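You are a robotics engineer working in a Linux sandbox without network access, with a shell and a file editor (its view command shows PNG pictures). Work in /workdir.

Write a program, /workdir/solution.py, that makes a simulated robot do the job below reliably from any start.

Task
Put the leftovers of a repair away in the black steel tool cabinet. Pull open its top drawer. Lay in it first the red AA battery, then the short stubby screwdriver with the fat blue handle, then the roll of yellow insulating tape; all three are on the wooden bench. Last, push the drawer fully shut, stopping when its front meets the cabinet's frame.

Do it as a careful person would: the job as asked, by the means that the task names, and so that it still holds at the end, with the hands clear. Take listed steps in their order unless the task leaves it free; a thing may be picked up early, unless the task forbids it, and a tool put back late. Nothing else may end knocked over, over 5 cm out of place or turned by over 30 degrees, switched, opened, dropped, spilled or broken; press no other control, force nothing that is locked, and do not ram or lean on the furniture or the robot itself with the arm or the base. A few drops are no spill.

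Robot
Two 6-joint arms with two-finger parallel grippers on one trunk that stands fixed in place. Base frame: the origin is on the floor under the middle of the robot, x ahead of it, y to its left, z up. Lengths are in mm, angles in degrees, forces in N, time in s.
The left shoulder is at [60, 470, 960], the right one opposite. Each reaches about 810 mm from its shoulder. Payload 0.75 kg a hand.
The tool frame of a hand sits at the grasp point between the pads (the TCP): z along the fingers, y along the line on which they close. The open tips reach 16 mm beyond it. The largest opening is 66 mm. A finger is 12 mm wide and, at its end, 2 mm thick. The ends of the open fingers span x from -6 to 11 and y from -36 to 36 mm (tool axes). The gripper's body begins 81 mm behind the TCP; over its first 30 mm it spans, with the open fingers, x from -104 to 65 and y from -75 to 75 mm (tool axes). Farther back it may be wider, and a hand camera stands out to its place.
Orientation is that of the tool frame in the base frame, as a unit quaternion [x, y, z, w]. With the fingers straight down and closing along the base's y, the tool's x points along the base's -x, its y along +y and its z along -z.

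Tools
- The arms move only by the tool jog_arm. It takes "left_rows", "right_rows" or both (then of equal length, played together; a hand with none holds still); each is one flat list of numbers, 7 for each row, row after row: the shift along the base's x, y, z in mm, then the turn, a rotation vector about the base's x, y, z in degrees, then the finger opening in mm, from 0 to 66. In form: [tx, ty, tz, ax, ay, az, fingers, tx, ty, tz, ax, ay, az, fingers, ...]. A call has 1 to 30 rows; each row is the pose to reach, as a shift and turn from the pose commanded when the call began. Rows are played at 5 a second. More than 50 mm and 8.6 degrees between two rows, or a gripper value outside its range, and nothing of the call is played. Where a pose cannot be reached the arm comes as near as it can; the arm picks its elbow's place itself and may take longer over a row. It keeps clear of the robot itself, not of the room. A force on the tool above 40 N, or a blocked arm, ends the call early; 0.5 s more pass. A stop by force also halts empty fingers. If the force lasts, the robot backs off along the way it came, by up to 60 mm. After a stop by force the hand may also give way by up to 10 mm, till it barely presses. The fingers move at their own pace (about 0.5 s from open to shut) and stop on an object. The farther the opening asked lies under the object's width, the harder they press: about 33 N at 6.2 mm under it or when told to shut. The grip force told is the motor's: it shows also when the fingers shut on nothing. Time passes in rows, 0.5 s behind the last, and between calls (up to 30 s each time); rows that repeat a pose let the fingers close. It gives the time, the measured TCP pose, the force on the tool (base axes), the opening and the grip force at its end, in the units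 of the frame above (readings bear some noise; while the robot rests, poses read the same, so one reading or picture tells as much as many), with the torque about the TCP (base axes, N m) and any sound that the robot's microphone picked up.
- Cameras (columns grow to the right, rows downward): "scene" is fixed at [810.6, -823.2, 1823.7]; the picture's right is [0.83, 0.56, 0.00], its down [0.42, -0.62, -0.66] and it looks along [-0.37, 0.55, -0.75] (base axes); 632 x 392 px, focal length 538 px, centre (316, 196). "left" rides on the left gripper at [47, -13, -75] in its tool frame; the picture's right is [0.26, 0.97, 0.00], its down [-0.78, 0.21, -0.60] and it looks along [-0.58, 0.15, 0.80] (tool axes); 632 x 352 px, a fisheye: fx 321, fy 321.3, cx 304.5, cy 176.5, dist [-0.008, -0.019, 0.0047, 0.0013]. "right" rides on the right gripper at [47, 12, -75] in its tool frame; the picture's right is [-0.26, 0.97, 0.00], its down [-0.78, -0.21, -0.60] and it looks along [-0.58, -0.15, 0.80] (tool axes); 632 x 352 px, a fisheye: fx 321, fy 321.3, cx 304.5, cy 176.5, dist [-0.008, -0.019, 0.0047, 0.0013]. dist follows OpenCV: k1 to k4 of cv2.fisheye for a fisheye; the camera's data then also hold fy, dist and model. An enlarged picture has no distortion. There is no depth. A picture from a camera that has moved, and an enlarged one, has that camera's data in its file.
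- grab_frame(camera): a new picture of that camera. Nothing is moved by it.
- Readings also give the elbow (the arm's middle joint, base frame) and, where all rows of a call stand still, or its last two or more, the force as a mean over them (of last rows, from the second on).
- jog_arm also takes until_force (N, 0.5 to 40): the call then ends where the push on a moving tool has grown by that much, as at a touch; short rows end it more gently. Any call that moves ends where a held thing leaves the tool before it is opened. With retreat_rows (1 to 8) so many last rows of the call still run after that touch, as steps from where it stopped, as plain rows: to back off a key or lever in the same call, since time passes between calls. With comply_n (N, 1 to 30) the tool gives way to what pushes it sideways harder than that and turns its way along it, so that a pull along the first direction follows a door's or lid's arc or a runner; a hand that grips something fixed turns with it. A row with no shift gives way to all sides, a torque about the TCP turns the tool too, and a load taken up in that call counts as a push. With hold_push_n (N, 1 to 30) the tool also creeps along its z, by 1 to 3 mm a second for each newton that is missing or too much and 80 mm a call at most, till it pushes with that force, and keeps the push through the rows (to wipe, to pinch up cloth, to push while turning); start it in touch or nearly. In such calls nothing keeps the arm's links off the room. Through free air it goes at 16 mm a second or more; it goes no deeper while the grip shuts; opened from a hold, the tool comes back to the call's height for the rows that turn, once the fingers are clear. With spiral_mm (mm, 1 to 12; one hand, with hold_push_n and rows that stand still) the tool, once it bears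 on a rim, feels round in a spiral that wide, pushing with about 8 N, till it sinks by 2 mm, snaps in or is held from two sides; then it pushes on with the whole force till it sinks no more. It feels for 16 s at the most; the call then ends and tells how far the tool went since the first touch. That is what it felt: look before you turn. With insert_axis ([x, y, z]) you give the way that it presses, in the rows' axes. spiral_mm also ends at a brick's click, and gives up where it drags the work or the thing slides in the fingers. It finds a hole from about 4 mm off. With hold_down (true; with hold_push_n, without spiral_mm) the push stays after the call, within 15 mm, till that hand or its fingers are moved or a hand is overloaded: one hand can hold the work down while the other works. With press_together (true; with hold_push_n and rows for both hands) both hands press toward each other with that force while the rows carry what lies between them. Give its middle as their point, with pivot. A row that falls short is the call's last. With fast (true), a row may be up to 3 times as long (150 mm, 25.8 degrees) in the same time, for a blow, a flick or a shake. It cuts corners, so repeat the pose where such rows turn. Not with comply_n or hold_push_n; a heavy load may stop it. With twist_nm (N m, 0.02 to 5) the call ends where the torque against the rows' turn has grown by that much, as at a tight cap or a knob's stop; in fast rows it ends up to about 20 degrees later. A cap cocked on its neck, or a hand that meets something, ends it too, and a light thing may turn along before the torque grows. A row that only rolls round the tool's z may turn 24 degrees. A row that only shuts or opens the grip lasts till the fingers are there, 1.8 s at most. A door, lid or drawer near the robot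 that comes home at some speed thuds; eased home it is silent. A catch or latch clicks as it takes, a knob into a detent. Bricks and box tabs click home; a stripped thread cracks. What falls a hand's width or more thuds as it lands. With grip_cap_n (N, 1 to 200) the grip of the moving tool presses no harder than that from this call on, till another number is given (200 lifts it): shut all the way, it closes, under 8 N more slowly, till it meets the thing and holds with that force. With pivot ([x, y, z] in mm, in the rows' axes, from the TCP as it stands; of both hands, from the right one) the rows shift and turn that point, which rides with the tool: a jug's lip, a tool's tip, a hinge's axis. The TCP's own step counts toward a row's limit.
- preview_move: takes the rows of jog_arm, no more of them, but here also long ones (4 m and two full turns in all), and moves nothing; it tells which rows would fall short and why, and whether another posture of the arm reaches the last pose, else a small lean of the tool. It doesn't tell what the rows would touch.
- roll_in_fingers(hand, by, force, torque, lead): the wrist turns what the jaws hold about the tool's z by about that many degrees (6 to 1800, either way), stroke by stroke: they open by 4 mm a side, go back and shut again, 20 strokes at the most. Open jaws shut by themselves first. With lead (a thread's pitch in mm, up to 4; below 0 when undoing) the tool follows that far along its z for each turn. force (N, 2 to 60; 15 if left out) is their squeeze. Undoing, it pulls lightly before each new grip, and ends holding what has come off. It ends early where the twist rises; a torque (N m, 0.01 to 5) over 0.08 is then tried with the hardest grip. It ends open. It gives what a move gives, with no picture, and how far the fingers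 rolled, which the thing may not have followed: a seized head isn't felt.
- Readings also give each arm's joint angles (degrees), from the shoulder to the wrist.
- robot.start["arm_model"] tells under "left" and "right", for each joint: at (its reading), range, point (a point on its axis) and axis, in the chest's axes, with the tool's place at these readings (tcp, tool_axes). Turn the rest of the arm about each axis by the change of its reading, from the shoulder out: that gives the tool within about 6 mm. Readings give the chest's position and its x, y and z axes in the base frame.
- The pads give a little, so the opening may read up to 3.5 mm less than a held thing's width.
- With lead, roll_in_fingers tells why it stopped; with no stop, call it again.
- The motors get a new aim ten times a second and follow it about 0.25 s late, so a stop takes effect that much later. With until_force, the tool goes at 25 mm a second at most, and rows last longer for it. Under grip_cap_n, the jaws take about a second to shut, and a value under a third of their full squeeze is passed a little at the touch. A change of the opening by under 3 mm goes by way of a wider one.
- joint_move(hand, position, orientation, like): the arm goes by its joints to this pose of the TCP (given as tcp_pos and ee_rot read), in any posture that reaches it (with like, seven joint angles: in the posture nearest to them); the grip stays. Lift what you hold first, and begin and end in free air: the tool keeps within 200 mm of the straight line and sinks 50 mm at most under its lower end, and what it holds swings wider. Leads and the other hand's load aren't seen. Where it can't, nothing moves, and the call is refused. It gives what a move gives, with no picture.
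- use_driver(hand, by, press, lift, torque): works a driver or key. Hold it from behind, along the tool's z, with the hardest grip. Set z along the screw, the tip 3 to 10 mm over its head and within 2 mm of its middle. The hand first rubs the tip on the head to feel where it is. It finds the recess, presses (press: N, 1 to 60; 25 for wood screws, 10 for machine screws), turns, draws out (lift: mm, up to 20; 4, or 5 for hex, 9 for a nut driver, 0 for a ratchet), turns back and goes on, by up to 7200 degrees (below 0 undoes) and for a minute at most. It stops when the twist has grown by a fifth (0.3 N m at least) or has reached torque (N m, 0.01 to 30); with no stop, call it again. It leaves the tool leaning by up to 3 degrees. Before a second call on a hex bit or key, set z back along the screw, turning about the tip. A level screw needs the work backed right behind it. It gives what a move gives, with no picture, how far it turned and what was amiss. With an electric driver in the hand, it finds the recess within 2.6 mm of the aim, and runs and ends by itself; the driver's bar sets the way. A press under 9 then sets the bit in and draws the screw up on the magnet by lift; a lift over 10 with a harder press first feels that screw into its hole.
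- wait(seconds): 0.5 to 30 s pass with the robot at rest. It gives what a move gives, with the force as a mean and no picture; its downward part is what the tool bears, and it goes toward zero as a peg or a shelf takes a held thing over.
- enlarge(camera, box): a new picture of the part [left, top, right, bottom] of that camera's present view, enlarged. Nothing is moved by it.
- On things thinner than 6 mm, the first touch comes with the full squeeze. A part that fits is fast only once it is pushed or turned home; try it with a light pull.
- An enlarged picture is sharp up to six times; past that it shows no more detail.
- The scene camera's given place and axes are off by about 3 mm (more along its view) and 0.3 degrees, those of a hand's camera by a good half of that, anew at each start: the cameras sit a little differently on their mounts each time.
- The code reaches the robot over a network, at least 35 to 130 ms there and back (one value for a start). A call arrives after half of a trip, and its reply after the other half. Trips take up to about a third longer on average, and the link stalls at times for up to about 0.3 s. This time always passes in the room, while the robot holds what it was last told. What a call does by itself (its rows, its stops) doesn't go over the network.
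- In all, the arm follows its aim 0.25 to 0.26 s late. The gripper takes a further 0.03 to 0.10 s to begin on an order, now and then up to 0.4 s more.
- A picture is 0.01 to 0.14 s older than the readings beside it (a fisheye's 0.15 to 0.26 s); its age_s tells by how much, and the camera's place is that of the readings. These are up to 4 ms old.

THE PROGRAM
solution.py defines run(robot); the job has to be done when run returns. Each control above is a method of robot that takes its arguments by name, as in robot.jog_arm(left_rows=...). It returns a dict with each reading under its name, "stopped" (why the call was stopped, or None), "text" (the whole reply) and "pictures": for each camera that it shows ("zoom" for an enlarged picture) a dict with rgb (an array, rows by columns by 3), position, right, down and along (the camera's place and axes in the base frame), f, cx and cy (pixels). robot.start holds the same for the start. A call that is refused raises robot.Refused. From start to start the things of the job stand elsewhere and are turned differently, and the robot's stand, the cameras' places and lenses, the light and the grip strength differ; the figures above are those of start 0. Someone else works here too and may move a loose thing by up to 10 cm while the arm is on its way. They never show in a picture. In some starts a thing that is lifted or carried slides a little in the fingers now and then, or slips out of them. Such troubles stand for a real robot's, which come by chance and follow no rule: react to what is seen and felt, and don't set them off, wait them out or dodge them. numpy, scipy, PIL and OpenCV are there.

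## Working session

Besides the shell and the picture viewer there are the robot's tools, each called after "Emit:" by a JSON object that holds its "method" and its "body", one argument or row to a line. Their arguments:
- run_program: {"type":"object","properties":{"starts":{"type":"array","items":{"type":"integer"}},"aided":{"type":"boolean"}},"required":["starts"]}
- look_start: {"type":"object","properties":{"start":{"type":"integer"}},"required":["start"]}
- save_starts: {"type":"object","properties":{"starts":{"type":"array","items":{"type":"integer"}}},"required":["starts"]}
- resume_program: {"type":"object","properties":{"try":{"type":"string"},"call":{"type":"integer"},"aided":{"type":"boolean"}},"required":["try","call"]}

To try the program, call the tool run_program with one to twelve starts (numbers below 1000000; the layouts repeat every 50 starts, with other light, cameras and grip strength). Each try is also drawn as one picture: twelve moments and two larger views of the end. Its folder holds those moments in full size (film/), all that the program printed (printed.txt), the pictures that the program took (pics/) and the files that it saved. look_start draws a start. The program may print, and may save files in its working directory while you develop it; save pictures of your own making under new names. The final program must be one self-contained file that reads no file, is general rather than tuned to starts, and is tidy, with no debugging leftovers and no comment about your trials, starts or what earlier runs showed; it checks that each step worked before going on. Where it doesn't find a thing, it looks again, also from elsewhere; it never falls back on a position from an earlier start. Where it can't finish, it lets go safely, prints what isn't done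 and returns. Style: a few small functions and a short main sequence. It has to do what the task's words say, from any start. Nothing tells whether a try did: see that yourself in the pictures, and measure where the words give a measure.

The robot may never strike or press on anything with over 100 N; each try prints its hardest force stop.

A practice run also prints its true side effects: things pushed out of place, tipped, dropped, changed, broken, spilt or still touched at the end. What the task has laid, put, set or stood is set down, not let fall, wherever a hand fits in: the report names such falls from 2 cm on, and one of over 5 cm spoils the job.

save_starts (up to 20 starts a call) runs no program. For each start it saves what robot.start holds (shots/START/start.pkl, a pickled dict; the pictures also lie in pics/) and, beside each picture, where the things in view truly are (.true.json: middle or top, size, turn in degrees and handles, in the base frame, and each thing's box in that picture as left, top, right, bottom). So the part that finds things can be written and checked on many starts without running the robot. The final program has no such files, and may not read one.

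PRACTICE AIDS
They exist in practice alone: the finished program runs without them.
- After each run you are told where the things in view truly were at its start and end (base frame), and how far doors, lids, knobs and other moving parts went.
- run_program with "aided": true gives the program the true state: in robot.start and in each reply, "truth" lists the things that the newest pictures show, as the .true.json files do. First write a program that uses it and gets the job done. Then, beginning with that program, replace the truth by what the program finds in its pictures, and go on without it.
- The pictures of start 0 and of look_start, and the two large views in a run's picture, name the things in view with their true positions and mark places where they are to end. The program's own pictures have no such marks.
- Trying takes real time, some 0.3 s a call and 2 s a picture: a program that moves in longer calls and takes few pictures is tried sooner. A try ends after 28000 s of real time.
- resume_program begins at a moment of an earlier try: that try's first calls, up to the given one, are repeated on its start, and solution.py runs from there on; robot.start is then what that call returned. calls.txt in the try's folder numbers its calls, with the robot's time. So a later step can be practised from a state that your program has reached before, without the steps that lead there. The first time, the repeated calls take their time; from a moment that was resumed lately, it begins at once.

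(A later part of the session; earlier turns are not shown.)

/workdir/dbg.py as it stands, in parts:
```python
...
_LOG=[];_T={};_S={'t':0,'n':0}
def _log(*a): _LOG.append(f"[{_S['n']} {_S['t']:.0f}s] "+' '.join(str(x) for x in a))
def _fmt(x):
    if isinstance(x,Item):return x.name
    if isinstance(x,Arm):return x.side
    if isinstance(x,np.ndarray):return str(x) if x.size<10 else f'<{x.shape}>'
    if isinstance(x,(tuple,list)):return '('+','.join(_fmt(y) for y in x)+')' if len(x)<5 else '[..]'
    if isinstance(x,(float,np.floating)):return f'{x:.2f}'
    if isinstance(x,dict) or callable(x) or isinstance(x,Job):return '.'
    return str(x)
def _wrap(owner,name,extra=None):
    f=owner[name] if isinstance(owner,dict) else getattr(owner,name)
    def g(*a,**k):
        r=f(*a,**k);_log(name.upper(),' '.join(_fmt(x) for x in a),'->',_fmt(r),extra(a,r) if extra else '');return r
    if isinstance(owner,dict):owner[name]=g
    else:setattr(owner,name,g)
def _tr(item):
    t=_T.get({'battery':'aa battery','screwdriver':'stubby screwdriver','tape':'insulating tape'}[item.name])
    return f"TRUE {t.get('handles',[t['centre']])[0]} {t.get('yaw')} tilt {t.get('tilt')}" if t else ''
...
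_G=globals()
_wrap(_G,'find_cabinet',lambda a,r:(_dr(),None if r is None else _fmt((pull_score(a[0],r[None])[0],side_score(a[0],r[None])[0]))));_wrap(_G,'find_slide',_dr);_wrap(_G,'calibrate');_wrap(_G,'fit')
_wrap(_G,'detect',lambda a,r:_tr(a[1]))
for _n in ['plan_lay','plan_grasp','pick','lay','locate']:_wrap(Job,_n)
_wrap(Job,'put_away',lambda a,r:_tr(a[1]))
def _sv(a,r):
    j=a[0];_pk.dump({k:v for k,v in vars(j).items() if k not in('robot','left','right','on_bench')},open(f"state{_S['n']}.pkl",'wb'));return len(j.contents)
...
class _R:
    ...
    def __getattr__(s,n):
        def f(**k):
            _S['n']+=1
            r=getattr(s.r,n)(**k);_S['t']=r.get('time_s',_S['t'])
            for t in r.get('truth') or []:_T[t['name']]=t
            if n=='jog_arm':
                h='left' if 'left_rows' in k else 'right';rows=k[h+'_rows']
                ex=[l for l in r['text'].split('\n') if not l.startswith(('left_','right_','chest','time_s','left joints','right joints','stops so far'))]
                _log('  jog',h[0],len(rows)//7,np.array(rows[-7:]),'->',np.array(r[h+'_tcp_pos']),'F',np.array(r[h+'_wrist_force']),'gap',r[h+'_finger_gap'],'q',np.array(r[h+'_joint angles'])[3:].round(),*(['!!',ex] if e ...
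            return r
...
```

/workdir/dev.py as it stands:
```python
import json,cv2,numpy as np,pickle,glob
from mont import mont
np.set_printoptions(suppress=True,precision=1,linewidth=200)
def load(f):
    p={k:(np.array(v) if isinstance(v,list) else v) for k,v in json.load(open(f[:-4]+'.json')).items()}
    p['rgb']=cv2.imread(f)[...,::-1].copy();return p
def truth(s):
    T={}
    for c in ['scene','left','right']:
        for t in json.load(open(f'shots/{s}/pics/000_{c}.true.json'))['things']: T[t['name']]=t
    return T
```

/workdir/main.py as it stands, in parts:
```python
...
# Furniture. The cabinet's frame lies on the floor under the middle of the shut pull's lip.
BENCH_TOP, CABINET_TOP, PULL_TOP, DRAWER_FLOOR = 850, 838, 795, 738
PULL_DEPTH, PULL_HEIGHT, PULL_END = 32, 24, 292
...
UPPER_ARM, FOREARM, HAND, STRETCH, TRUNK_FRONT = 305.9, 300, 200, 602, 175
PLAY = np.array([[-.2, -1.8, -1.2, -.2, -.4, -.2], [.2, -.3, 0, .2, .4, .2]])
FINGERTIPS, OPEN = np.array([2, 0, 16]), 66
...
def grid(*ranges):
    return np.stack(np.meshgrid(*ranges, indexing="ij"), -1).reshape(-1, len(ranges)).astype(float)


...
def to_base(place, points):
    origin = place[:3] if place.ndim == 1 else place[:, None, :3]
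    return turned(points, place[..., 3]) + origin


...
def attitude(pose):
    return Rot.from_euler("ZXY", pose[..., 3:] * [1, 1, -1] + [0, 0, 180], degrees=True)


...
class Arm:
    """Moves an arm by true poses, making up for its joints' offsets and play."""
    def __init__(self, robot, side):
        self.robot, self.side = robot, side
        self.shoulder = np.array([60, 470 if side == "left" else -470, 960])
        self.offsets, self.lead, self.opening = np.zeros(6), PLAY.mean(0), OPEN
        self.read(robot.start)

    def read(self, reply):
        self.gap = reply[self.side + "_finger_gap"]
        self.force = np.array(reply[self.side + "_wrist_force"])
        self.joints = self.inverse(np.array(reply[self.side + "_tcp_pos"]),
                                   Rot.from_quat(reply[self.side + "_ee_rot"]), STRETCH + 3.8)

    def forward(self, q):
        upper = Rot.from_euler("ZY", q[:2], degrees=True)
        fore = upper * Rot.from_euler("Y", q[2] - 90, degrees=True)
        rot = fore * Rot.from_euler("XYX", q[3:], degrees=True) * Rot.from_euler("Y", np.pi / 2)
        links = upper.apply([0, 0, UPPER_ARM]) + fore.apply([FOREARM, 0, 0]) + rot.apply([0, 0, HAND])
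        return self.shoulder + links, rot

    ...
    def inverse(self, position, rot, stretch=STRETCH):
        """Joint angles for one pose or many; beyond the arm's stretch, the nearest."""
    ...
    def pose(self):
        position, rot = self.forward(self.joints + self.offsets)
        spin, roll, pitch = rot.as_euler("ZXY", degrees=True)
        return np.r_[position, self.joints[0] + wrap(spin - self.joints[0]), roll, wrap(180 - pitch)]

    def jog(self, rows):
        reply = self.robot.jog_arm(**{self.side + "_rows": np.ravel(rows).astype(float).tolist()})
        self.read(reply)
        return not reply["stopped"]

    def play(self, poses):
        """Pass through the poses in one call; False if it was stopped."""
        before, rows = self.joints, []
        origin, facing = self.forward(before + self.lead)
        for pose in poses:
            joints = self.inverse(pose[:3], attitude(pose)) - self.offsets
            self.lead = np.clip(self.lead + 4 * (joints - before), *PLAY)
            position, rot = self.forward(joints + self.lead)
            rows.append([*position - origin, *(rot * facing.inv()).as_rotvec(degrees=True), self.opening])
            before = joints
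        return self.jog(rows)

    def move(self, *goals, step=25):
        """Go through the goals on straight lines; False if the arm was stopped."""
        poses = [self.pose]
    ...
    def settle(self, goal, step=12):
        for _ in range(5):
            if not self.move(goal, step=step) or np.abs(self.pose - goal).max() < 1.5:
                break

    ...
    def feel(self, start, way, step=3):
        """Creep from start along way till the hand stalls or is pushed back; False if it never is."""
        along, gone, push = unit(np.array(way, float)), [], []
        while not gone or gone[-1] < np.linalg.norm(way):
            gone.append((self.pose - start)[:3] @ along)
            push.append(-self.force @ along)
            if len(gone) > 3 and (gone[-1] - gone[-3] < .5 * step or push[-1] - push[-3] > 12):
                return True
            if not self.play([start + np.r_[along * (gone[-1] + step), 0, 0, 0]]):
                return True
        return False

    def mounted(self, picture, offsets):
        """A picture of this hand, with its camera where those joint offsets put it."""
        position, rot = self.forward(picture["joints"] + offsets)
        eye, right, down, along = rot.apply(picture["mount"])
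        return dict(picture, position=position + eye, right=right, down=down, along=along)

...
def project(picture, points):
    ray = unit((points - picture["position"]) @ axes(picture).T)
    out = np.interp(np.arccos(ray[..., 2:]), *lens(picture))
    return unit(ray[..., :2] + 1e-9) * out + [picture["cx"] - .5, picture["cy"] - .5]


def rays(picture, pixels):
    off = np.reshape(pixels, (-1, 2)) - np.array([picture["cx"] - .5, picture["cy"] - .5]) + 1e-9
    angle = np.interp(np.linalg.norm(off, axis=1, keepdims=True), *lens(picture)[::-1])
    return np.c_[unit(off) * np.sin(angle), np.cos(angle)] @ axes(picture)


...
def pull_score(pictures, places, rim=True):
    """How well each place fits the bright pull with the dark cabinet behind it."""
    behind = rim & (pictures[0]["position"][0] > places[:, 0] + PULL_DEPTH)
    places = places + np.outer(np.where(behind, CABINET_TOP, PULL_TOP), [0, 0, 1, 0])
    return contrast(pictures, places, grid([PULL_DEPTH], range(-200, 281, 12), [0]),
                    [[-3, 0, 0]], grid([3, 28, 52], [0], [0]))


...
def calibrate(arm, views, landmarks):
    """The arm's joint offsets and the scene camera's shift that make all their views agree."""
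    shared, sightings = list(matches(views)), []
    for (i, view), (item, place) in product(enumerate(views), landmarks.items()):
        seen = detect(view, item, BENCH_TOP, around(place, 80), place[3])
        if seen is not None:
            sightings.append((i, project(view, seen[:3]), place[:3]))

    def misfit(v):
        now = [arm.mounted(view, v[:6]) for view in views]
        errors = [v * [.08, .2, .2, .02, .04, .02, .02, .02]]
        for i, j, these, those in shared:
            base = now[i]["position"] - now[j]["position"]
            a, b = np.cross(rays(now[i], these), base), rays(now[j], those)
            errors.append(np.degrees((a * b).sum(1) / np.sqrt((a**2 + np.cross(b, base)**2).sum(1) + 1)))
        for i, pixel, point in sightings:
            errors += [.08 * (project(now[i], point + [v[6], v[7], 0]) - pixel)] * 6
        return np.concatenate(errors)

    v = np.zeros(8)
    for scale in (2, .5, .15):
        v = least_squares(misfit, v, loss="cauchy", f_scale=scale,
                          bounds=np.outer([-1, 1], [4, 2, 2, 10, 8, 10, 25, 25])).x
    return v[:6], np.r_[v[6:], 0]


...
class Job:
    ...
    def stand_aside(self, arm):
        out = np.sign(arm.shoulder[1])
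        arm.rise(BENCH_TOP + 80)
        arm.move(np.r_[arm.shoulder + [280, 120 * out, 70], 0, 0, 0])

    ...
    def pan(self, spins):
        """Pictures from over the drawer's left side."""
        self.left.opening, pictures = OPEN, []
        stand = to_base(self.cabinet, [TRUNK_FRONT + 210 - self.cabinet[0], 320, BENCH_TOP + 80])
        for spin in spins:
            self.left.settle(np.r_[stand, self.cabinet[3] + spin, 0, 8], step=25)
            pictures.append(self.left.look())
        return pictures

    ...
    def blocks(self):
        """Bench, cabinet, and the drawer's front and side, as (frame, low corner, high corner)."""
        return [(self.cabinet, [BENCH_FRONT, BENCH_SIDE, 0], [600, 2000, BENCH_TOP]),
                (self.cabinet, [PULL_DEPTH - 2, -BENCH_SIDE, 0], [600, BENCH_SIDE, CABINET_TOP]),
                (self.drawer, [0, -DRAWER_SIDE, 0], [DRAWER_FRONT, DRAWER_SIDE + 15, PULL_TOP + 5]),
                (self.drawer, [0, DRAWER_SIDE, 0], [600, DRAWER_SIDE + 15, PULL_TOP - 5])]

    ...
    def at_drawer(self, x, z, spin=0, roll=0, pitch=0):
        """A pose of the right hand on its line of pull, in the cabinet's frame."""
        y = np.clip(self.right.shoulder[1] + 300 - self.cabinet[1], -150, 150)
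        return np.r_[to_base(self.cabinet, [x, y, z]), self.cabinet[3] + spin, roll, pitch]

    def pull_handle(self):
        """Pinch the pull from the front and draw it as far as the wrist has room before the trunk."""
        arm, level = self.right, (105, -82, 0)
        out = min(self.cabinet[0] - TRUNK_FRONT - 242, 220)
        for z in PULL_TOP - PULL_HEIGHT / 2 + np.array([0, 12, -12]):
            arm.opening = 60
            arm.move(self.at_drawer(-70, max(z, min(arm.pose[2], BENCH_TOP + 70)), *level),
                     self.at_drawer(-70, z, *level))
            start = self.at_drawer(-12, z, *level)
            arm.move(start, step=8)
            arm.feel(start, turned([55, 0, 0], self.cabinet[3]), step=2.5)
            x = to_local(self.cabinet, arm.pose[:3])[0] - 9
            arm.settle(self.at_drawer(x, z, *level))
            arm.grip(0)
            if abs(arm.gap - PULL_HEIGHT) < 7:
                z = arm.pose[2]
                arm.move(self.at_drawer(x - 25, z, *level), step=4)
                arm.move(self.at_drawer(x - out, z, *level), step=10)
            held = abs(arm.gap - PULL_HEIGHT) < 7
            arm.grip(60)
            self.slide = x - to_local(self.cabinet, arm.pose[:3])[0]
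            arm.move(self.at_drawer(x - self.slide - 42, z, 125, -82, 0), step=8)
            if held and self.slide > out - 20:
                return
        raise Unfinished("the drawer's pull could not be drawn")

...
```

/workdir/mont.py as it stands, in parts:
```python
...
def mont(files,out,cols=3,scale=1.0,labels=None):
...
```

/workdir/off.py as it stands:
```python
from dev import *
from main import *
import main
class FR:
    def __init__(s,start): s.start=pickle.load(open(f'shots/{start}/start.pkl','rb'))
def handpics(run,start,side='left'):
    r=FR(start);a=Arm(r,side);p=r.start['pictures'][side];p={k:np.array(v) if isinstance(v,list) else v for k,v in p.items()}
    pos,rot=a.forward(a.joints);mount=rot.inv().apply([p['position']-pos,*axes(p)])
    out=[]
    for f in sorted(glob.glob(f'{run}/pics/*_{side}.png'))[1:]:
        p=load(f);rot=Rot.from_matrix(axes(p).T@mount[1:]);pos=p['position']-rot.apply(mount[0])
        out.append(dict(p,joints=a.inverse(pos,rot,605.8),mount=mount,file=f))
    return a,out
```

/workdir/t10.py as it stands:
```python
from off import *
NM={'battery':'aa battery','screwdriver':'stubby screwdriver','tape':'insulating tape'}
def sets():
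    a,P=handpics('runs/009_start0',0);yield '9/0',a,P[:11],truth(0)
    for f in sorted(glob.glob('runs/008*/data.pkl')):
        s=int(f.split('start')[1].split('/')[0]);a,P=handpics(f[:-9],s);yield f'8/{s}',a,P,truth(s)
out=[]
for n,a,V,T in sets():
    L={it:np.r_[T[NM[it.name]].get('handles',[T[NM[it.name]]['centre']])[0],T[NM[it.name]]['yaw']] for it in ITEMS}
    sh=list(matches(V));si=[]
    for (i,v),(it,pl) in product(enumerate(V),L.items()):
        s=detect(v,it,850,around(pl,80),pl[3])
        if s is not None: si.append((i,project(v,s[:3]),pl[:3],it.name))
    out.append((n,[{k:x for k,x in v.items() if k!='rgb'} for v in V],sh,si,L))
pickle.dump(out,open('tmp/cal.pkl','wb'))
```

```bash
cd /workdir && sed -i 's/sh,si,L))/sh,si,None))/' t10.py && python3 t10.py && time python3 t11.py
```

```text
9/0 true       [ 1.1 -0.6  0.1 -2.   2.1  4.3] [-0.  0.] [-2.3  0.5  0.5] e 0.101 l 1.0 tcp [-5.8  6.4  3.9] lay [6.4 8.5 1.6]
9/0 free       [ 0.6 -0.4  0.4 -2.   2.   4.2] [-8.8 -2.7] [-1.5  0.5  0.4] e 0.091 l 0.8 tcp [-8.5  3.6  1. ] lay [ 0.1  6.8 -2.6]
9/0 nomnt      [ 0.2 -0.6  0.8 -2.1  1.7  4.1] [-13.1  -5. ] [-0. -0. -0.] e 0.097 l 1.0 tcp [-10.5   2.2   0.5] lay [-3.3  5.  -2.1]
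9/0 tcp        [ 0.8 -0.3  0.3 -2.   2.   4.2] [-7.4 -1. ] [-1.7  0.5  0.2] e 0.091 l 0.7 tcp [-7.1  4.5  0.8] lay [ 2.4  8.1 -3.3]
9/0 tcp nomnt  [ 0.8 -0.5  0.4 -2.   1.9  4.2] [-7.4 -0.7] [-0. -0. -0.] e 0.104 l 0.9 tcp [-7.   4.8  1.9] lay [ 3.2  7.5 -0.7]
8/0 true       [ 1.3 -0.2 -0.  -1.9  2.1  4.5] [-0.  0.] [-1.7  0.6 -0.4] e 0.124 l 1.6 tcp [-5.1  5.5  1.7] lay [ 8.8 10.4 -1.9]
8/0 free       [ 0.1 -0.2  0.4 -2.   1.9  4.3] [-14.1  -6.5] [-0.7  0.2  0.5] e 0.121 l 0.6 tcp [-10.6  -0.6  -0.1] lay [-5.2  4.2 -4.1]
8/0 nomnt      [ 0.1 -0.3  0.4 -2.   2.   4.3] [-15.3  -6. ] [-0.  0. -0.] e 0.121 l 0.8 tcp [-11.   -0.3   0.3] lay [-4.9  4.2 -3. ]
8/0 tcp        [ 0.4 -0.1  0.2 -2.   2.   4.4] [-12.2  -4.7] [-0.7  0.5  0.1] e 0.124 l 0.8 tcp [-8.9  0.7 -0.4] lay [-1.8  6.  -5.1]
8/0 tcp nomnt  [ 0.6 -0.  -0.  -2.   2.   4.7] [-11.3  -4.8] [-0.  0. -0.] e 0.133 l 0.8 tcp [-7.6  1.2  0.3] lay [ 0.4  6.4 -4.3]
8/1 true       [ 1.7 -1.   0.5 -4.9 -0.7  5.1] [ 0. -0.] [ 4.   0.4 -0.7] e 0.114 l 1.1 tcp [-2.5 -3.6  5.3] lay [13.4  4.  10.6]
8/1 free       [ 1.8 -0.6  0.  -4.9 -0.7  5.1] [ 9.2 -3.1] [ 2.5 -0.2 -1.5] e 0.105 l 0.7 tcp [-0.1 -4.3  5.1] lay [14.7  3.7  9.2]
8/1 nomnt      [ 1.6 -0.4 -0.1 -4.9 -0.7  4.9] [10.2 -5.3] [ 0. -0. -0.] e 0.108 l 1.0 tcp [-0.2 -5.7  4.4] lay [12.6  2.5  7.9]
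8/1 tcp        [ 2.1 -0.5  0.  -4.9 -0.7  5.2] [10.2 -0.9] [ 2.5  0.  -1.7] e 0.104 l 0.8 tcp [ 0.9 -2.7  4.5] lay [17.2  5.4  8.3]
8/1 tcp nomnt  [ 1.9 -0.6  0.2 -4.8 -0.9  4.9] [11.1 -2.7] [ 0.  0. -0.] e 0.115 l 1.0 tcp [ 0.4 -3.5  4. ] lay [15.5  4.5  8.1]
8/14 true       [ 0.4 -0.3  0.5 -2.3 -2.6  4.6] [ 0. -0.] [ 2.4  0.3 -0.2] e 0.138 l 1.1 tcp [ 3.2 -7.5 -0.3] lay [ 4.2 -3.7  5.4]
8/14 free       [-0.  -0.2  0.3 -2.2 -2.6  4.8] [ 5.9 -6.2] [ 0.5  0.9 -0.7] e 0.141 l 0.9 tcp [  2.1 -10.8   0.3] lay [-0.1 -7.   6.2]
8/14 nomnt      [ 0.1 -0.2  0.2 -2.2 -2.6  4.6] [ 5.7 -5.9] [ 0.  0. -0.] e 0.135 l 0.7 tcp [  2.9 -10.2   0.5] lay [ 1.4 -6.5  6.4]
8/14 tcp        [ 0.6 -0.3  0.5 -2.2 -2.6  4.9] [7.9 0.5] [ 0.5  1.4 -0.3] e 0.141 l 0.6 tcp [ 4.6 -6.1  0.5] lay [ 6.7 -3.   6.6]
8/14 tcp nomnt  [ 0.6 -0.3  0.5 -2.2 -2.5  4.7] [ 6.6 -0.6] [0. 0. 0.] e 0.141 l 0.5 tcp [ 4.1 -6.2  0.8] lay [ 6.3 -3.1  6.8]
8/2 true       [-1.6  1.  -0.9  4.4  0.1  0.6] [-0.  0.] [-2.1 -0.3  1.2] e 0.102 l 0.6 tcp [ 2.4 -1.1 -4.3] lay [-10.9  -6.2  -6. ]
8/2 free       [-1.3  0.8 -0.6  4.4  0.2  0.9] [-2.1  3.8] [-1.1 -0.1  1. ] e 0.099 l 0.6 tcp [ 2.4  1.7 -3.8] lay [-8.4 -4.1 -5.5]
8/2 nomnt      [-1.2  0.8 -0.6  4.4  0.2  1. ] [-2.4  5.7] [-0. -0.  0.] e 0.1 l 0.7 tcp [ 2.8  2.8 -4.2] lay [-7.2 -3.2 -6.2]
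8/2 tcp        [-1.5  0.7 -0.5  4.4  0.2  0.8] [-2.6  2.4] [-0.9 -0.3  1.6] e 0.1 l 0.6 tcp [ 1.8  0.7 -3. ] lay [-9.7 -5.  -4.5]
8/2 tcp nomnt  [-1.5  0.8 -0.6  4.4  0.3  0.8] [-3.4  3.8] [-0. -0.  0.] e 0.106 l 0.7 tcp [ 1.7  0.8 -3.9] lay [-9.7 -4.5 -5.9]
8/7 true       [-1.2  1.  -0.9  3.3  1.1  1.2] [-0.  0.] [-1.3 -3.3  1.8] e 0.244 l 0.7 tcp [ 2.5  3.8 -0.7] lay [-8.9 -2.3 -7.7]
8/7 free       [-0.4  0.6 -0.6  3.4  1.1  1.8] [-1.   7.8] [-0.  -2.   1.7] e 0.251 l 0.4 tcp [ 2.5  8.9 -0.5] lay [-0.8  2.5 -6.1]
8/7 nomnt      [-0.1  1.  -0.6  3.5  1.   2.2] [ 1.  12.1] [ 0. -0.  0.] e 0.249 l 0.5 tcp [ 4.  10.9 -2.3] lay [  2.7   5.5 -10. ]
8/7 tcp        [-1.   0.7 -0.6  3.3  1.1  1.4] [-1.4  3. ] [-0.5 -2.7  2. ] e 0.246 l 0.6 tcp [ 1.8  5.6 -0.4] lay [-6.7 -0.9 -6.3]
8/7 tcp nomnt  [-1.   0.8 -0.5  3.4  1.   1.6] [-1.1  6.5] [-0. -0.  0.] e 0.28 l 0.8 tcp [ 1.7  6.1 -2.1] lay [-6.8  0.3 -9. ]
8/8 true       [ 0.6  0.3 -0.8 -0.7  3.  -1.9] [-0.  0.] [-1.2 -0.6 -0.5] e 0.109 l 1.3 tcp [-5.5  4.8  2.4] lay [ 2.4  7.5 -4.1]
8/8 free       [-0.4  0.4 -0.5 -0.7  2.9 -1.7] [-13.3  -7.8] [-0.   0.2 -0.1] e 0.108 l 1.1 tcp [-9.5 -1.3 -0. ] lay [-9.   3.  -7.4]
8/8 nomnt      [-0.4  0.3 -0.5 -0.7  2.9 -1.7] [-13.6  -7.9] [-0.  0. -0.] e 0.11 l 1.0 tcp [-9.6 -1.3  0.2] lay [-8.9  3.  -7.1]
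8/8 tcp        [ 0.   0.5 -0.6 -0.7  2.9 -1.6] [-11.8  -4.3] [ 0.   0.3 -0.2] e 0.109 l 1.3 tcp [-7.6  1.2 -0.6] lay [-4.4  5.6 -8.6]
8/8 tcp nomnt  [ 0.1  0.6 -0.6 -0.7  2.8 -1.4] [-11.4  -4.4] [-0.  0. -0.] e 0.121 l 1.2 tcp [-6.9  1.7 -0.5] lay [-3.3  5.9 -8.4]
real	1m20.413s
user	2m31.320s
sys	0m0.122s
```

```bash
cd /workdir && cat > t11.py <<'EOF'
from off import *
from multiprocessing import Pool
a=Arm(FR(0),'left')
def job(D):
    n,V,sh,si,L=D;out=[]
    def res(v,shift,zs,qs,parts=False):
        now=[a.mounted(x,v[:6]) for x in V]
        e=[]
        for i,j,p,q in sh:
            base=now[i]["position"]-now[j]["position"];A,B=np.cross(rays(now[i],p),base),rays(now[j],q)
            e.append(np.degrees((A*B).sum(1)/np.sqrt((A**2+np.cross(B,base)**2).sum(1)+1)))
        e=np.concatenate(e);l=np.array([project(now[i],P+v[6:9])-px for i,px,P,_ in si])
        d=a.forward(V[0]['joints']+v[:6])[0]-a.forward(V[0]['joints'])[0]-v[6:9]
        if parts:return e,l,d
        rob=lambda x,s:np.sign(x)*np.sqrt(np.log1p((x/s)**2))
        return np.r_[.5*rob(e,.12*SC),rob(l.ravel(),1.5*SC),v[:6]/[1.5,qs,qs,4,3,4],v[6:8]/shift,v[8]/zs]
    lay=np.array([400,-150,755,-61,0,40.]);ql=a.inverse(lay[:3],attitude(lay))
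    for tag,args in [('true',(.01,.01,1)),('xy',(15,.01,1)),('xyz',(15,10,1)),('xyz q0',(15,10,.01))]:
        v=np.zeros(9)
        for SC in (10,3,1):r=least_squares(res,v,args=args,max_nfev=15);v=r.x
        e,l,d=res(v,*args,True)
        out.append(' '.join(map(str,(n,f'{tag:7}',v[:6],v[6:9],'cost',round(r.cost,1),'l',np.median(abs(l)).round(1),'tcp',d,'lay',a.forward(ql+v[:6])[0]-lay[:3]-v[6:9]))))
    return out
for o in Pool(4).map(job,pickle.load(open('tmp/cal.pkl','rb'))):print('\n'.join(o))
EOF
nproc; time OMP_NUM_THREADS=1 python3 t11.py
```

```text
2
9/0 true    [ 1.  -1.3  0.7 -2.   1.8  4.2] [-0.  0. -0.] cost 798.7 l 1.4 tcp [-7.1  7.1  6. ] lay [6.6 7.5 7. ]
9/0 xy      [ 0.  -0.5  0.8 -2.1  1.7  4.1] [-14.9  -6.9  -0. ] cost 780.8 l 0.9 tcp [3.2 7.8 0.2] lay [ 8.9 10.6 -2.6]
9/0 xyz     [ 0.   0.1  0.8 -2.1  1.5  4.1] [-14.8  -6.3  -6.4] cost 778.0 l 1.2 tcp [3.9 6.6 2. ] lay [ 7.9 11.9 -3.8]
9/0 xyz q0  [ 0.   0.   0.  -2.   2.2  4.1] [-13.5  -7.1  -0.9] cost 789.4 l 1.1 tcp [3.2 7.1 1.3] lay [ 7.8 10.7 -3.9]
8/0 true    [ 1.4 -0.5 -0.  -1.9  2.2  4.5] [-0.  0. -0.] cost 632.3 l 1.6 tcp [-5.5  6.2  4. ] lay [9.8 9.8 2.2]
8/0 xy      [-0.  -0.3  0.4 -2.   2.   4.3] [-16.1  -6.6  -0. ] cost 609.0 l 0.9 tcp [4.7 5.8 0.2] lay [ 9.8 10.3 -3.3]
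8/0 xyz     [-0.  -0.2  0.5 -2.   1.9  4.3] [-16.   -6.5  -1.1] cost 609.0 l 0.8 tcp [4.8 5.6 0.6] lay [ 9.8 10.5 -3.4]
8/0 xyz q0  [ 0.1  0.   0.  -2.   2.1  4.4] [-14.3  -7.3   0. ] cost 611.6 l 0.8 tcp [4.5 6.  0.2] lay [ 9.  11.  -4.7]
8/1 true    [ 1.8 -0.3  0.3 -4.9 -0.8  4.8] [ 0. -0. -0.] cost 402.2 l 1.6 tcp [-0.4 -4.   1.6] lay [13.9  5.5  4. ]
8/1 xy      [ 1.6 -0.4 -0.1 -4.9 -0.7  4.9] [10.4 -5.3  0. ] cost 386.8 l 0.9 tcp [-10.5  -0.4   4.5] lay [2.3 7.9 7.9]
8/1 xyz     [ 1.6 -0.5 -0.1 -4.9 -0.7  4.9] [10.5 -5.3  0.5] cost 386.8 l 0.9 tcp [-10.6  -0.3   4.3] lay [2.4 7.8 8. ]
8/1 xyz q0  [ 1.5 -0.  -0.  -4.9 -0.8  4.9] [ 9.7 -5.6 -4.4] cost 387.6 l 1.0 tcp [-9.6 -0.8  5.1] lay [1.4 9.1 6.6]
8/14 true    [ 0.5 -0.   0.5 -2.3 -2.6  4.4] [ 0. -0. -0.] cost 443.2 l 1.5 tcp [ 3.9 -7.4 -1.8] lay [ 4.6 -3.   3.1]
8/14 xy      [-1.  -0.2  0.2 -2.2 -2.6  4.6] [  2.3 -16.2  -0. ] cost 431.4 l 1.2 tcp [-4.7 -1.2  1.1] lay [-12.5   3.2   7.3]
8/14 xyz     [-0.9  0.1  0.2 -2.2 -2.6  4.6] [  2.6 -15.4  -3.3] cost 431.1 l 1.2 tcp [-4.2 -1.6  1.9] lay [-12.2   3.8   6.9]
8/14 xyz q0  [-0.9  0.   0.  -2.2 -2.5  4.6] [  2.9 -16.1  -0.9] cost 431.7 l 1.1 tcp [-4.6 -1.4  1.2] lay [-12.7   3.4   6.7]
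8/2 true    [-1.7  1.  -1.1  4.4  0.3  0.7] [-0.  0.  0.] cost 401.2 l 0.8 tcp [ 2.2 -1.7 -3.5] lay [-11.5  -7.1  -5.1]
8/2 xy      [-1.1  0.8 -0.6  4.5  0.2  1. ] [-2.1  7.   0. ] cost 395.9 l 0.8 tcp [ 5.2 -3.2 -4.1] lay [-3.9 -9.5 -6. ]
8/2 xyz     [-1.1  0.8 -0.6  4.5  0.2  1. ] [-2.1  7.   0.1] cost 395.9 l 0.8 tcp [ 5.2 -3.2 -4.1] lay [-3.9 -9.5 -6. ]
8/2 xyz q0  [-0.9  0.  -0.   4.5  0.1  1.3] [-2.6  9.7  4.7] cost 398.9 l 0.9 tcp [ 4.8 -3.  -4.2] lay [ -0.7 -11.3  -4.7]
8/7 true    [-1.5  1.  -0.8  3.5  1.1  1.9] [-0.  0.  0.] cost 631.7 l 1.1 tcp [ 1.8  2.6 -1.9] lay [-12.6  -3.3  -9.7]
8/7 xy      [ 0.1  1.  -0.6  3.5  1.   2.3] [ 1.2 13.1  0. ] cost 622.0 l 0.4 tcp [ 3.1 -1.4 -2.3] lay [  3.   -6.8 -10. ]
8/7 xyz     [-0.   0.3 -0.7  3.6  1.3  2.3] [ 1.  12.6  6.4] cost 618.5 l 0.5 tcp [ 2.2 -0.7 -4.4] lay [ 3.6 -8.6 -8.3]
8/7 xyz q0  [-0.  -0.  -0.   3.5  1.   2.3] [-1.5 13.3  4.3] cost 623.5 l 0.6 tcp [ 2.2 -0.8 -3.9] lay [ 5.  -8.3 -6.3]
8/8 true    [ 0.6 -0.1 -0.6 -0.7  3.  -1.7] [-0.  0. -0.] cost 418.5 l 1.9 tcp [-6.3  5.6  4. ] lay [ 2.9  7.3 -1.3]
8/8 xy      [-0.8  0.4 -0.4 -0.7  2.8 -1.7] [-16.6 -10.1   0. ] cost 406.8 l 0.9 tcp [ 5.9  6.7 -0.4] lay [ 4.  11.4 -7.9]
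8/8 xyz     [-0.8  0.2 -0.4 -0.7  2.9 -1.7] [-17.1  -9.9   2. ] cost 406.7 l 0.8 tcp [ 6.1  6.6 -1.2] lay [ 4.6 10.8 -8.1]
8/8 xyz q0  [-0.8  0.  -0.  -0.7  2.7 -1.8] [-18.3  -9.6   0.9] cost 409.7 l 0.8 tcp [ 6.   6.5 -0.7] lay [ 5.  10.7 -6.8]
real	0m24.317s
user	0m46.854s
sys	0m0.070s
```

```bash
cd /workdir && cat > t12.py <<'EOF'
from off import *
a,P=handpics('runs/009_start0',0)
o=np.array([0,-.5,.8,-2.1,1.7,4.1]);H=np.array([529.1,-321.9,0,0])
ims=[]
for k,sl in [(8,0),(9,0),(13,181),(15,181)]:
    p=a.mounted(P[k],o);im=cv2.resize(p['rgb'][...,::-1],None,fx=2.2,fy=2.2,interpolation=cv2.INTER_CUBIC)
    im=(255*(im/255.)**.6).astype('u1')
    for pts,c in [(grid([-sl],range(-292,293,8),[795]),(0,0,255)),(grid([32-sl],range(-292,293,8),[795]),(0,255,0)),(grid([30],range(-292,340,8),[838]),(255,0,0)),(grid(range(-198,300,8),[350],[850]),(0,255,255)),(grid(np.arange(55-sl,30,8),[299],[788]),(255,0,255)),(grid(np.arange(55-sl,30,8),[299],[738]),(255,255,0))]:
        for u in project(p,to_base(H,pts)):cv2.circle(im,tuple(((u+.5)*2.2).astype(int).tolist()),1,c,-1)
    ims.append(im[:650,300:1000])
mont(ims,'tmp/m.png',2)
EOF
python3 t12.py
```

```text
(no output)
```

View /workdir/tmp/m.png

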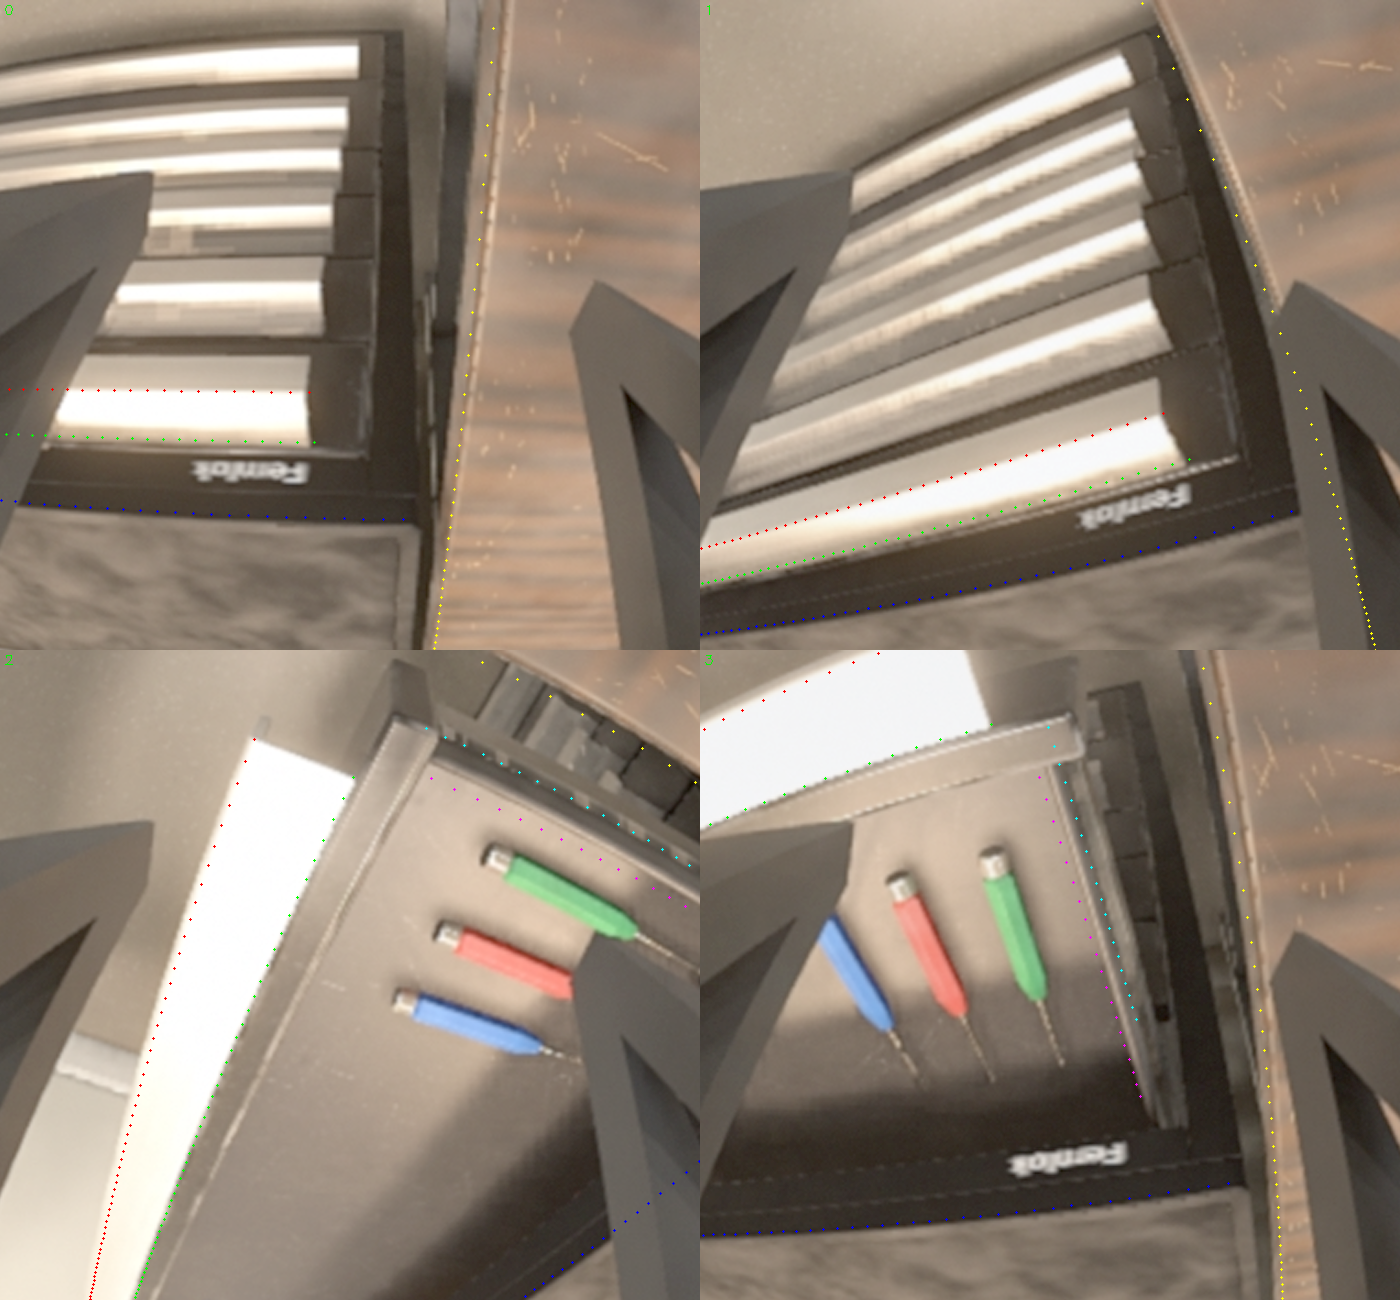

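```bash
cd /workdir && cat > ed.py <<'EOF'
def ed(*pairs,f='main.py'):
    s=open(f).read()
    for a,b in zip(pairs[::2],pairs[1::2]):
        assert s.count(a)==1,(s.count(a),a)
        s=s.replace(a,b)
    open(f,'w').write(s)
    open('solution.py','w').write(open('main.py').read()+open('dbg.py').read())
EOF
python3 - <<'EOF'
from ed import ed
ed("_wrap(_G,'calibrate');_wrap(_G,'fit')\n_wrap(_G,'detect',lambda a,r:_tr(a[1]))",
"""_wrap(_G,'fit')
_wrap(_G,'detect',lambda a,r:_tr(a[1]))
_cal=calibrate
def calibrate(*a):
    n=len(_LOG);r=_cal(*a);k=sum('DETECT' in l and '-> None' not in l for l in _LOG[n:]);del _LOG[n:];_log('CALIBRATE',_fmt(r),k,'sightings');return r""",
"np.array(rows[-7:]),'->',np.array(r[h+'_tcp_pos']),'F',np.array(r[h+'_wrist_force']),","np.array(rows[-7:-4]),'->',np.array(r[h+'_tcp_pos']),'F',np.array(r[h+'_wrist_force']).round().astype(int),",
"[3:].round(),","[3:].round().astype(int),",f='dbg.py')
ed("PLAY = np.array([[-.2, -1.8, -1.2, -.2, -.4, -.2], [.2, -.3, 0, .2, .4, .2]])","PLAY = np.outer([-1, 1], [.12, 1, 0, 0, 0, 0])",
"np.zeros(6), PLAY.mean(0), OPEN","np.zeros(6), np.zeros(6), OPEN",
"""            before = joints
        return self.jog(rows)
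""","""            before = joints
        done = self.jog(rows)
        self.lead = np.clip(self.lead + before - self.joints, *PLAY) * done
        return done
""",
"""        for _ in range(5):
            if not self.move(goal, step=step) or np.abs(self.pose - goal).max() < 1.5:""",
"""        for _ in range(4):
            if not self.move(goal, step=step) or (abs(self.pose - goal)[:3] < [1.5, 1.5, 3]).all():""",
"if len(gone) > 3 and (gone[-1] - gone[-3] < .5 * step or push[-1] - push[-3] > 12):",
"if len(gone) > 3 and (gone[-1] - gone[-4] < step or push[-1] - push[-3] > 12):",
"errors = [v * [.08, .2, .2, .02, .04, .02, .02, .02]]","errors = [v * [.08, .1, .1, .02, .02, .02, .005, .005]] * 3",
"[4, 2, 2, 10, 8, 10, 25, 25]","[4, 2, 2, 10, 8, 10, 40, 40]",
"np.where(behind, CABINET_TOP, PULL_TOP)","np.where(behind, CABINET_TOP, DRAWER_TOP)",
"BENCH_TOP, CABINET_TOP, PULL_TOP, DRAWER_FLOOR = 850, 838, 795, 738","BENCH_TOP, CABINET_TOP, DRAWER_TOP, PULL_TOP, DRAWER_FLOOR = 850, 838, 800, 795, 738",
"DRAWER_SIDE + 15, PULL_TOP + 5]","DRAWER_SIDE + 15, DRAWER_TOP]",
"self.left.settle(np.r_[stand, self.cabinet[3] + spin, 0, 8], step=25)","self.left.move(np.r_[stand, self.cabinet[3] + spin, 0, 8])",
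"        out = min(self.cabinet[0] - TRUNK_FRONT - 242, 220)\n","",
"""            arm.settle(self.at_drawer(x, z, *level))
""","""            arm.settle(self.at_drawer(x, z, *level))
            out = min(arm.pose[0] - TRUNK_FRONT - 255, 220)
""",
)
EOF
```

```text
(no output)
```

Emit:
{"method": "run_program", "body": {
  "starts": [0],
  "aided": true
}}

```text
start 0: the program ran to its end; ended at 96 s after 62 calls; force stops 0; side effects: none; picture: runs/011_start0/film.png
truly, at the start (base frame, mm): top drawer cabinet drawer middle [737.0, -315.0, 751.0], slid to 0.0 (shut 0.0, open 435.0); aa battery middle [384.0, 274.0, 857.0], turned -163.0 degrees; stubby screwdriver middle [495.0, 199.0, 866.0], turned -174.0 degrees; insulating tape middle [618.0, 178.0, 859.0], turned 140.0 degrees; solder sucker plunger middle [698.0, 101.0, 865.0], slid to -0.0 (shut 0.0, open 36.0)
truly, at the end (base frame, mm): top drawer cabinet drawer middle [626.0, -315.0, 751.0], slid to 110.9 (shut 0.0, open 435.0); aa battery middle [384.0, 274.0, 857.0], turned -163.0 degrees; stubby screwdriver middle [495.0, 199.0, 866.0], turned -174.0 degrees; insulating tape middle [618.0, 178.0, 859.0], turned 140.0 degrees; yellow front shell middle [684.0, -520.0, 846.0], turned -90.0 degrees; tweezers middle [691.0, 432.0, 853.0], turned -90.0 degrees; tweezers leg middle [696.0, 430.0, 853.0], turned to -0.0 degrees (shut 0.0, open 4.0); pry tool middle [716.0, 445.0, 852.0], turned -94.0 degrees
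truly, parts that move: top drawer cabinet drawer slides from 0 (shut) to 435 (open) mm: 0 at the start, 0 to 110.9 on the way, 110.9 at the end; solder sucker plunger slides from 0 (shut) to 36 (open) mm: -0 at the start, -0 to -0 on the way, -0 at the end; tweezers leg turns from 0 (shut) to 4 (open) degrees: -0 at the start, -0 to -0 on the way, -0 at the end; solder sucker release button slides from 0 (shut) to 2 (open) mm: -0 at the start, -0 to -0 on the way, -0 at the end; forceps arm turns from 0 (shut) to 32 (open) degrees: 0 at the start, 0 to 0 on the way, 0 at the end; holder cradle turns from 0 (shut) to 40 (open) degrees: -0 at the start, -0 to -0 on the way, -0 at the end; second drawer cabinet drawer slides from 0 (shut) to 435 (open) mm: 0 at the start, 0 to 0 on the way, 0 at the end; third drawer cabinet drawer slides from 0 (shut) to 435 (open) mm: 0 at the start, 0 to 0 on the way, 0 at the end
Stopped: row 1 steps farther than a row can; nothing moved. Not done: open the top drawer; lay the battery in the drawer; lay the screwdriver in the drawer; lay the tape in the drawer; shut the drawer.
```

```bash
cd /workdir; sed -n '/CALIB/,$p' runs/011_start0/log.txt | cut -c1-280
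```

```text
[29 33s] CALIBRATE ([ 0.7 -1.1  0.8 -2.   1.7  4.2],[ -6.7 -12.2   0. ]) 16 sightings
[30 38s]   jog l 12 [ -84.8 -267.6  -87.5] -> [391.2   6.9 919.5] F [-13  21  -4] gap 66.1 q [50 -9 81 46]
[33 41s]   jog l 6 [-0.4 -3.1 14. ] -> [388.6   2.3 910.3] F [  8 -14  -2] gap 66.1 q [53 -4 76 20]
[36 43s]   jog l 6 [ 2.2  1.7 13.4] -> [390.7   4.4 922.5] F [ 1 -4 -6] gap 66.1 q [54  1 76 -8]
[38 44s] FIND_CABINET (.,.,.) [ 544.1 -310.1    0.    -0.2] 60 6 -> [ 552.3 -318.     0.     0. ] ('TRUE [544.0, -315.0, 782.0] 0.0', '(0.48,0.95)')
[39 52s]   jog r 30 [133.3 435.1 -84.8] -> [ 440.  -303.2  938.5] F [-5 -6  4] gap 59.9 q [133 -96  46  40]
[40 56s]   jog r 15 [  41.4  129.5 -157.9] -> [ 480.9 -173.3  779.9] F [-6 -4 10] gap 59.9 q [ 116 -147   71   83]
[41 58s]   jog r 8 [60.3  1.6  1.8] -> [ 540.  -171.   781.4] F [-9 -6  8] gap 59.9 q [ 106 -152   64   81]
[42 58s]   jog r 1 [4.8 1.  7.6] -> [ 543.1 -170.   782.9] F [-8 -6  5] gap 59.9 q [ 106 -151   64   80]
[43 59s]   jog r 1 [2.8 0.1 1. ] -> [ 546.3 -171.1  783.5] F [-8 -4  5] gap 59.9 q [ 105 -151   63   80]
[44 60s]   jog r 1 [ 1.6  0.3 -4.2] -> [ 547.5 -169.5  781.2] F [-8 -5  6] gap 59.9 q [ 105 -152   62   80]
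[45 61s]   jog r 1 [ 0.9 -1.8 -4.6] -> [ 549.2 -170.   780.5] F [-10  -6  10] gap 60.3 q [ 104 -152   62   80]
[46 61s]   jog r 1 [4.3 1.5 9.6] -> [ 549.5 -170.1  780.7] F [-15  -5   3] gap 60.0 q [ 104 -152   62   80]
[47 62s]   jog r 1 [4.1 1.4 9.3] -> [ 549.7 -170.   780.3] F [-23 -12   1] gap 60.2 q [ 104 -152   62   80]
[47 62s] FEEL right [ 540.3 -170.   783.   105.   -82.     0. ] [55.  0.  0.] -> True off [ 9.4  0.  -2.7  1.8  0.3 -1.5]
[48 63s]   jog r 1 [-10.3   2.1   2.6] -> [ 546.8 -170.4  781.9] F [ 10   7 -13] gap 60.0 q [ 105 -152   63   80]
[49 64s]   jog r 1 [-6.1  0.4  1. ] -> [ 540.9 -169.7  783.5] F [ 10   8 -13] gap 60.0 q [ 106 -151   64   80]
[49 64s] SETTLE right [ 540.7 -170.   783.   105.   -82.     0. ] -> None off [ 0.2  0.3  0.5 -1.2 -0.2  1.1]
[50 65s]   jog r 3 [0. 0. 0.] -> [ 540.4 -169.7  784. ] F [ 8  5 -7] gap 24.2 q [ 106 -151   64   80]
[50 65s] GRIP right 0 -> None 24.2
[51 67s]   jog r 7 [-25.1   0.3  -0.4] -> [ 518.  -169.9  784.1] F [ 12   8 -12] gap 24.2 q [ 110 -150   67   82]
[52 69s]   jog r 9 [-88.6   0.1  -1.5] -> [ 429.9 -170.5  784.3] F [  9   7 -16] gap 24.6 q [ 123 -139   76   85]
[53 72s]   jog r 3 [0. 0. 0.] -> [ 429.4 -170.6  784. ] F [ 0  2 -3] gap 59.6 q [ 123 -139   76   85]
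[53 72s] GRIP right 60 -> None 59.6
[54 73s]   jog r 6 [-42.5  -2.4  -6.2] -> [ 388.5 -165.9  789.8] F [ 4  7 -6] gap 59.6 q [ 134 -166   84   90]
[55 76s]   jog r 9 [  2.4   2.8 145.7] -> [ 391.4 -162.8  932.2] F [  5   7 -13] gap 59.6 q [ 141 -165   63   84]
[56 82s]   jog r 30 [103.   -7.2 -23.5] -> [ 477.1 -170.6  918.7] F [-14 -15  -2] gap 0.0 q [ 74 -37  76   8] !! ['right hand out of reach, approached as far as the arm can: row 27 (row 27: the arm would meet the other arm; short by 5.0 mm and 5.0 degrees)']
[58 83s]   jog l 3 [0. 0. 0.] -> [394.    5.  932.9] F [ 6 -6 -2] gap 66.1 q [54  1 76 -8]
[58 83s] GRIP left 66 -> None 66.1
[59 88s]   jog l 24 [-44.  594.1  79.8] -> [ 347.3  593.6 1029.8] F [-10  -5  -6] gap 66.1 q [106  -2  82 -19]
[60 90s]   jog r 3 [0. 0. 0.] -> [ 477.9 -170.5  918.4] F [-3 -3 -1] gap 13.8 q [ 74 -37  76   8]
[60 90s] GRIP right 14.00 -> None 13.8
[61 91s]   jog r 1 [ 0.2  0.2 18.6] -> [ 477.7 -171.   923.2] F [-4 -5 -6] gap 13.8 q [ 73 -37  77   7]
[62 96s]   jog r 19 [-138.2 -419.5   94.9] -> [ 339.7 -587.6 1035.3] F [-11   4  -6] gap 13.8 q [106   0  84 -22]
```

```bash
cd /workdir && cat >> dbg.py <<'EOF'
def _overlay(pics,H,sl,tag,pts=None):
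    ims=[]
    for p in pics:
        im=(255*(cv2.resize(p['rgb'][...,::-1],None,fx=1.5,fy=1.5,interpolation=cv2.INTER_CUBIC)/255.)**.7).astype('u1')
        for P,c in [(grid([-sl],range(-292,293,8),[795]),(0,0,255)),(grid([32-sl],range(-292,293,8),[800]),(0,255,0)),(grid([30],range(-292,340,8),[838]),(255,0,0)),(grid(range(-198,300,8),[350],[850]),(0,255,255)),(grid(np.arange(55-sl,56,8),[299],[788]),(255,0,255))]:
            for u in project(p,to_base(H,P)):cv2.circle(im,tuple(((u+.5)*1.5).astype(int).tolist()),1,c,-1)
        if pts is not None and len(pts):
            for u in project(p,pts[::3]):cv2.circle(im,tuple(((u+.5)*1.5).astype(int).tolist()),0,(255,255,0),-1)
        ims.append(im[:,200:750] if 'mount' in p else im)
    cv2.imwrite(f"ov{_S['n']:03d}_{tag}.png",np.hstack(ims))
_fc=find_cabinet
def find_cabinet(*a):
    r=_fc(*a);_overlay(a[0],a[1] if r is None else r,0,'cab');return r
_fs=find_slide
def find_slide(*a):
    r=_fs(*a);_overlay(a[0],a[1],a[2] if r is None else r,'slide');return r
EOF
python3 - <<'EOF'
from ed import ed
ed('return not reply["stopped"]','return not reply["stopped"] and "out of reach" not in reply["text"]',
"""        self.pull_handle()
""","""        self.stand_aside(self.left)
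        self.pull_handle()
""")
EOF
```

```text
(no output)
```

Emit:
{"method": "run_program", "body": {
  "starts": [0],
  "aided": true
}}

```text
start 0: the program ran to its end; ended at 292 s after 217 calls; force stops 0; side effects: none; picture: runs/012_start0/film.png
truly, at the start (base frame, mm): top drawer cabinet drawer middle [737.0, -315.0, 751.0], slid to 0.0 (shut 0.0, open 435.0); aa battery middle [384.0, 274.0, 857.0], turned -163.0 degrees; stubby screwdriver middle [495.0, 199.0, 866.0], turned -174.0 degrees; insulating tape middle [618.0, 178.0, 859.0], turned 140.0 degrees; solder sucker plunger middle [698.0, 101.0, 865.0], slid to -0.0 (shut 0.0, open 36.0)
truly, at the end (base frame, mm): top drawer cabinet drawer middle [414.0, -315.0, 751.0], slid to 322.6 (shut 0.0, open 435.0); aa battery middle [354.0, -174.0, 745.0], turned 95.0 degrees; top drawer cabinet drawer inside top [504.0, -315.0, 738.0], turned -90.0 degrees; stubby screwdriver middle [309.0, -94.0, 754.0], turned 113.0 degrees; insulating tape middle [401.0, -194.0, 747.0], turned 134.0 degrees; pry tool middle [385.0, -570.0, 740.0], turned -3.0 degrees; pry tool middle [385.0, -535.0, 740.0], turned 2.0 degrees; tweezers middle [691.0, 432.0, 853.0], turned -90.0 degrees; tweezers leg middle [696.0, 430.0, 853.0], turned to -0.0 degrees (shut 0.0, open 4.0); pry tool middle [716.0, 445.0, 852.0], turned -94.0 degrees; yellow front shell middle [684.0, -520.0, 846.0], turned -90.0 degrees; controller front shell middle [789.0, 288.0, 871.0], turned -90.0 degrees
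truly, parts that move: top drawer cabinet drawer slides from 0 (shut) to 435 (open) mm: 0 at the start, 0 to 322.6 on the way, 322.6 at the end; solder sucker plunger slides from 0 (shut) to 36 (open) mm: -0 at the start, -0 to -0 on the way, -0 at the end; tweezers leg turns from 0 (shut) to 4 (open) degrees: -0 at the start, -0 to -0 on the way, -0 at the end; solder sucker release button slides from 0 (shut) to 2 (open) mm: -0 at the start, -0 to -0 on the way, -0 at the end; forceps arm turns from 0 (shut) to 32 (open) degrees: 0 at the start, 0 to 0 on the way, 0 at the end; holder cradle turns from 0 (shut) to 40 (open) degrees: -0 at the start, -0 to -0 on the way, -0 at the end; second drawer cabinet drawer slides from 0 (shut) to 435 (open) mm: 0 at the start, 0 to 0 on the way, 0 at the end; third drawer cabinet drawer slides from 0 (shut) to 435 (open) mm: 0 at the start, 0 to 0 on the way, 0 at the end
Stopped: the drawer is not seen to be open. Not done: lay the tape in the drawer; shut the drawer.
```

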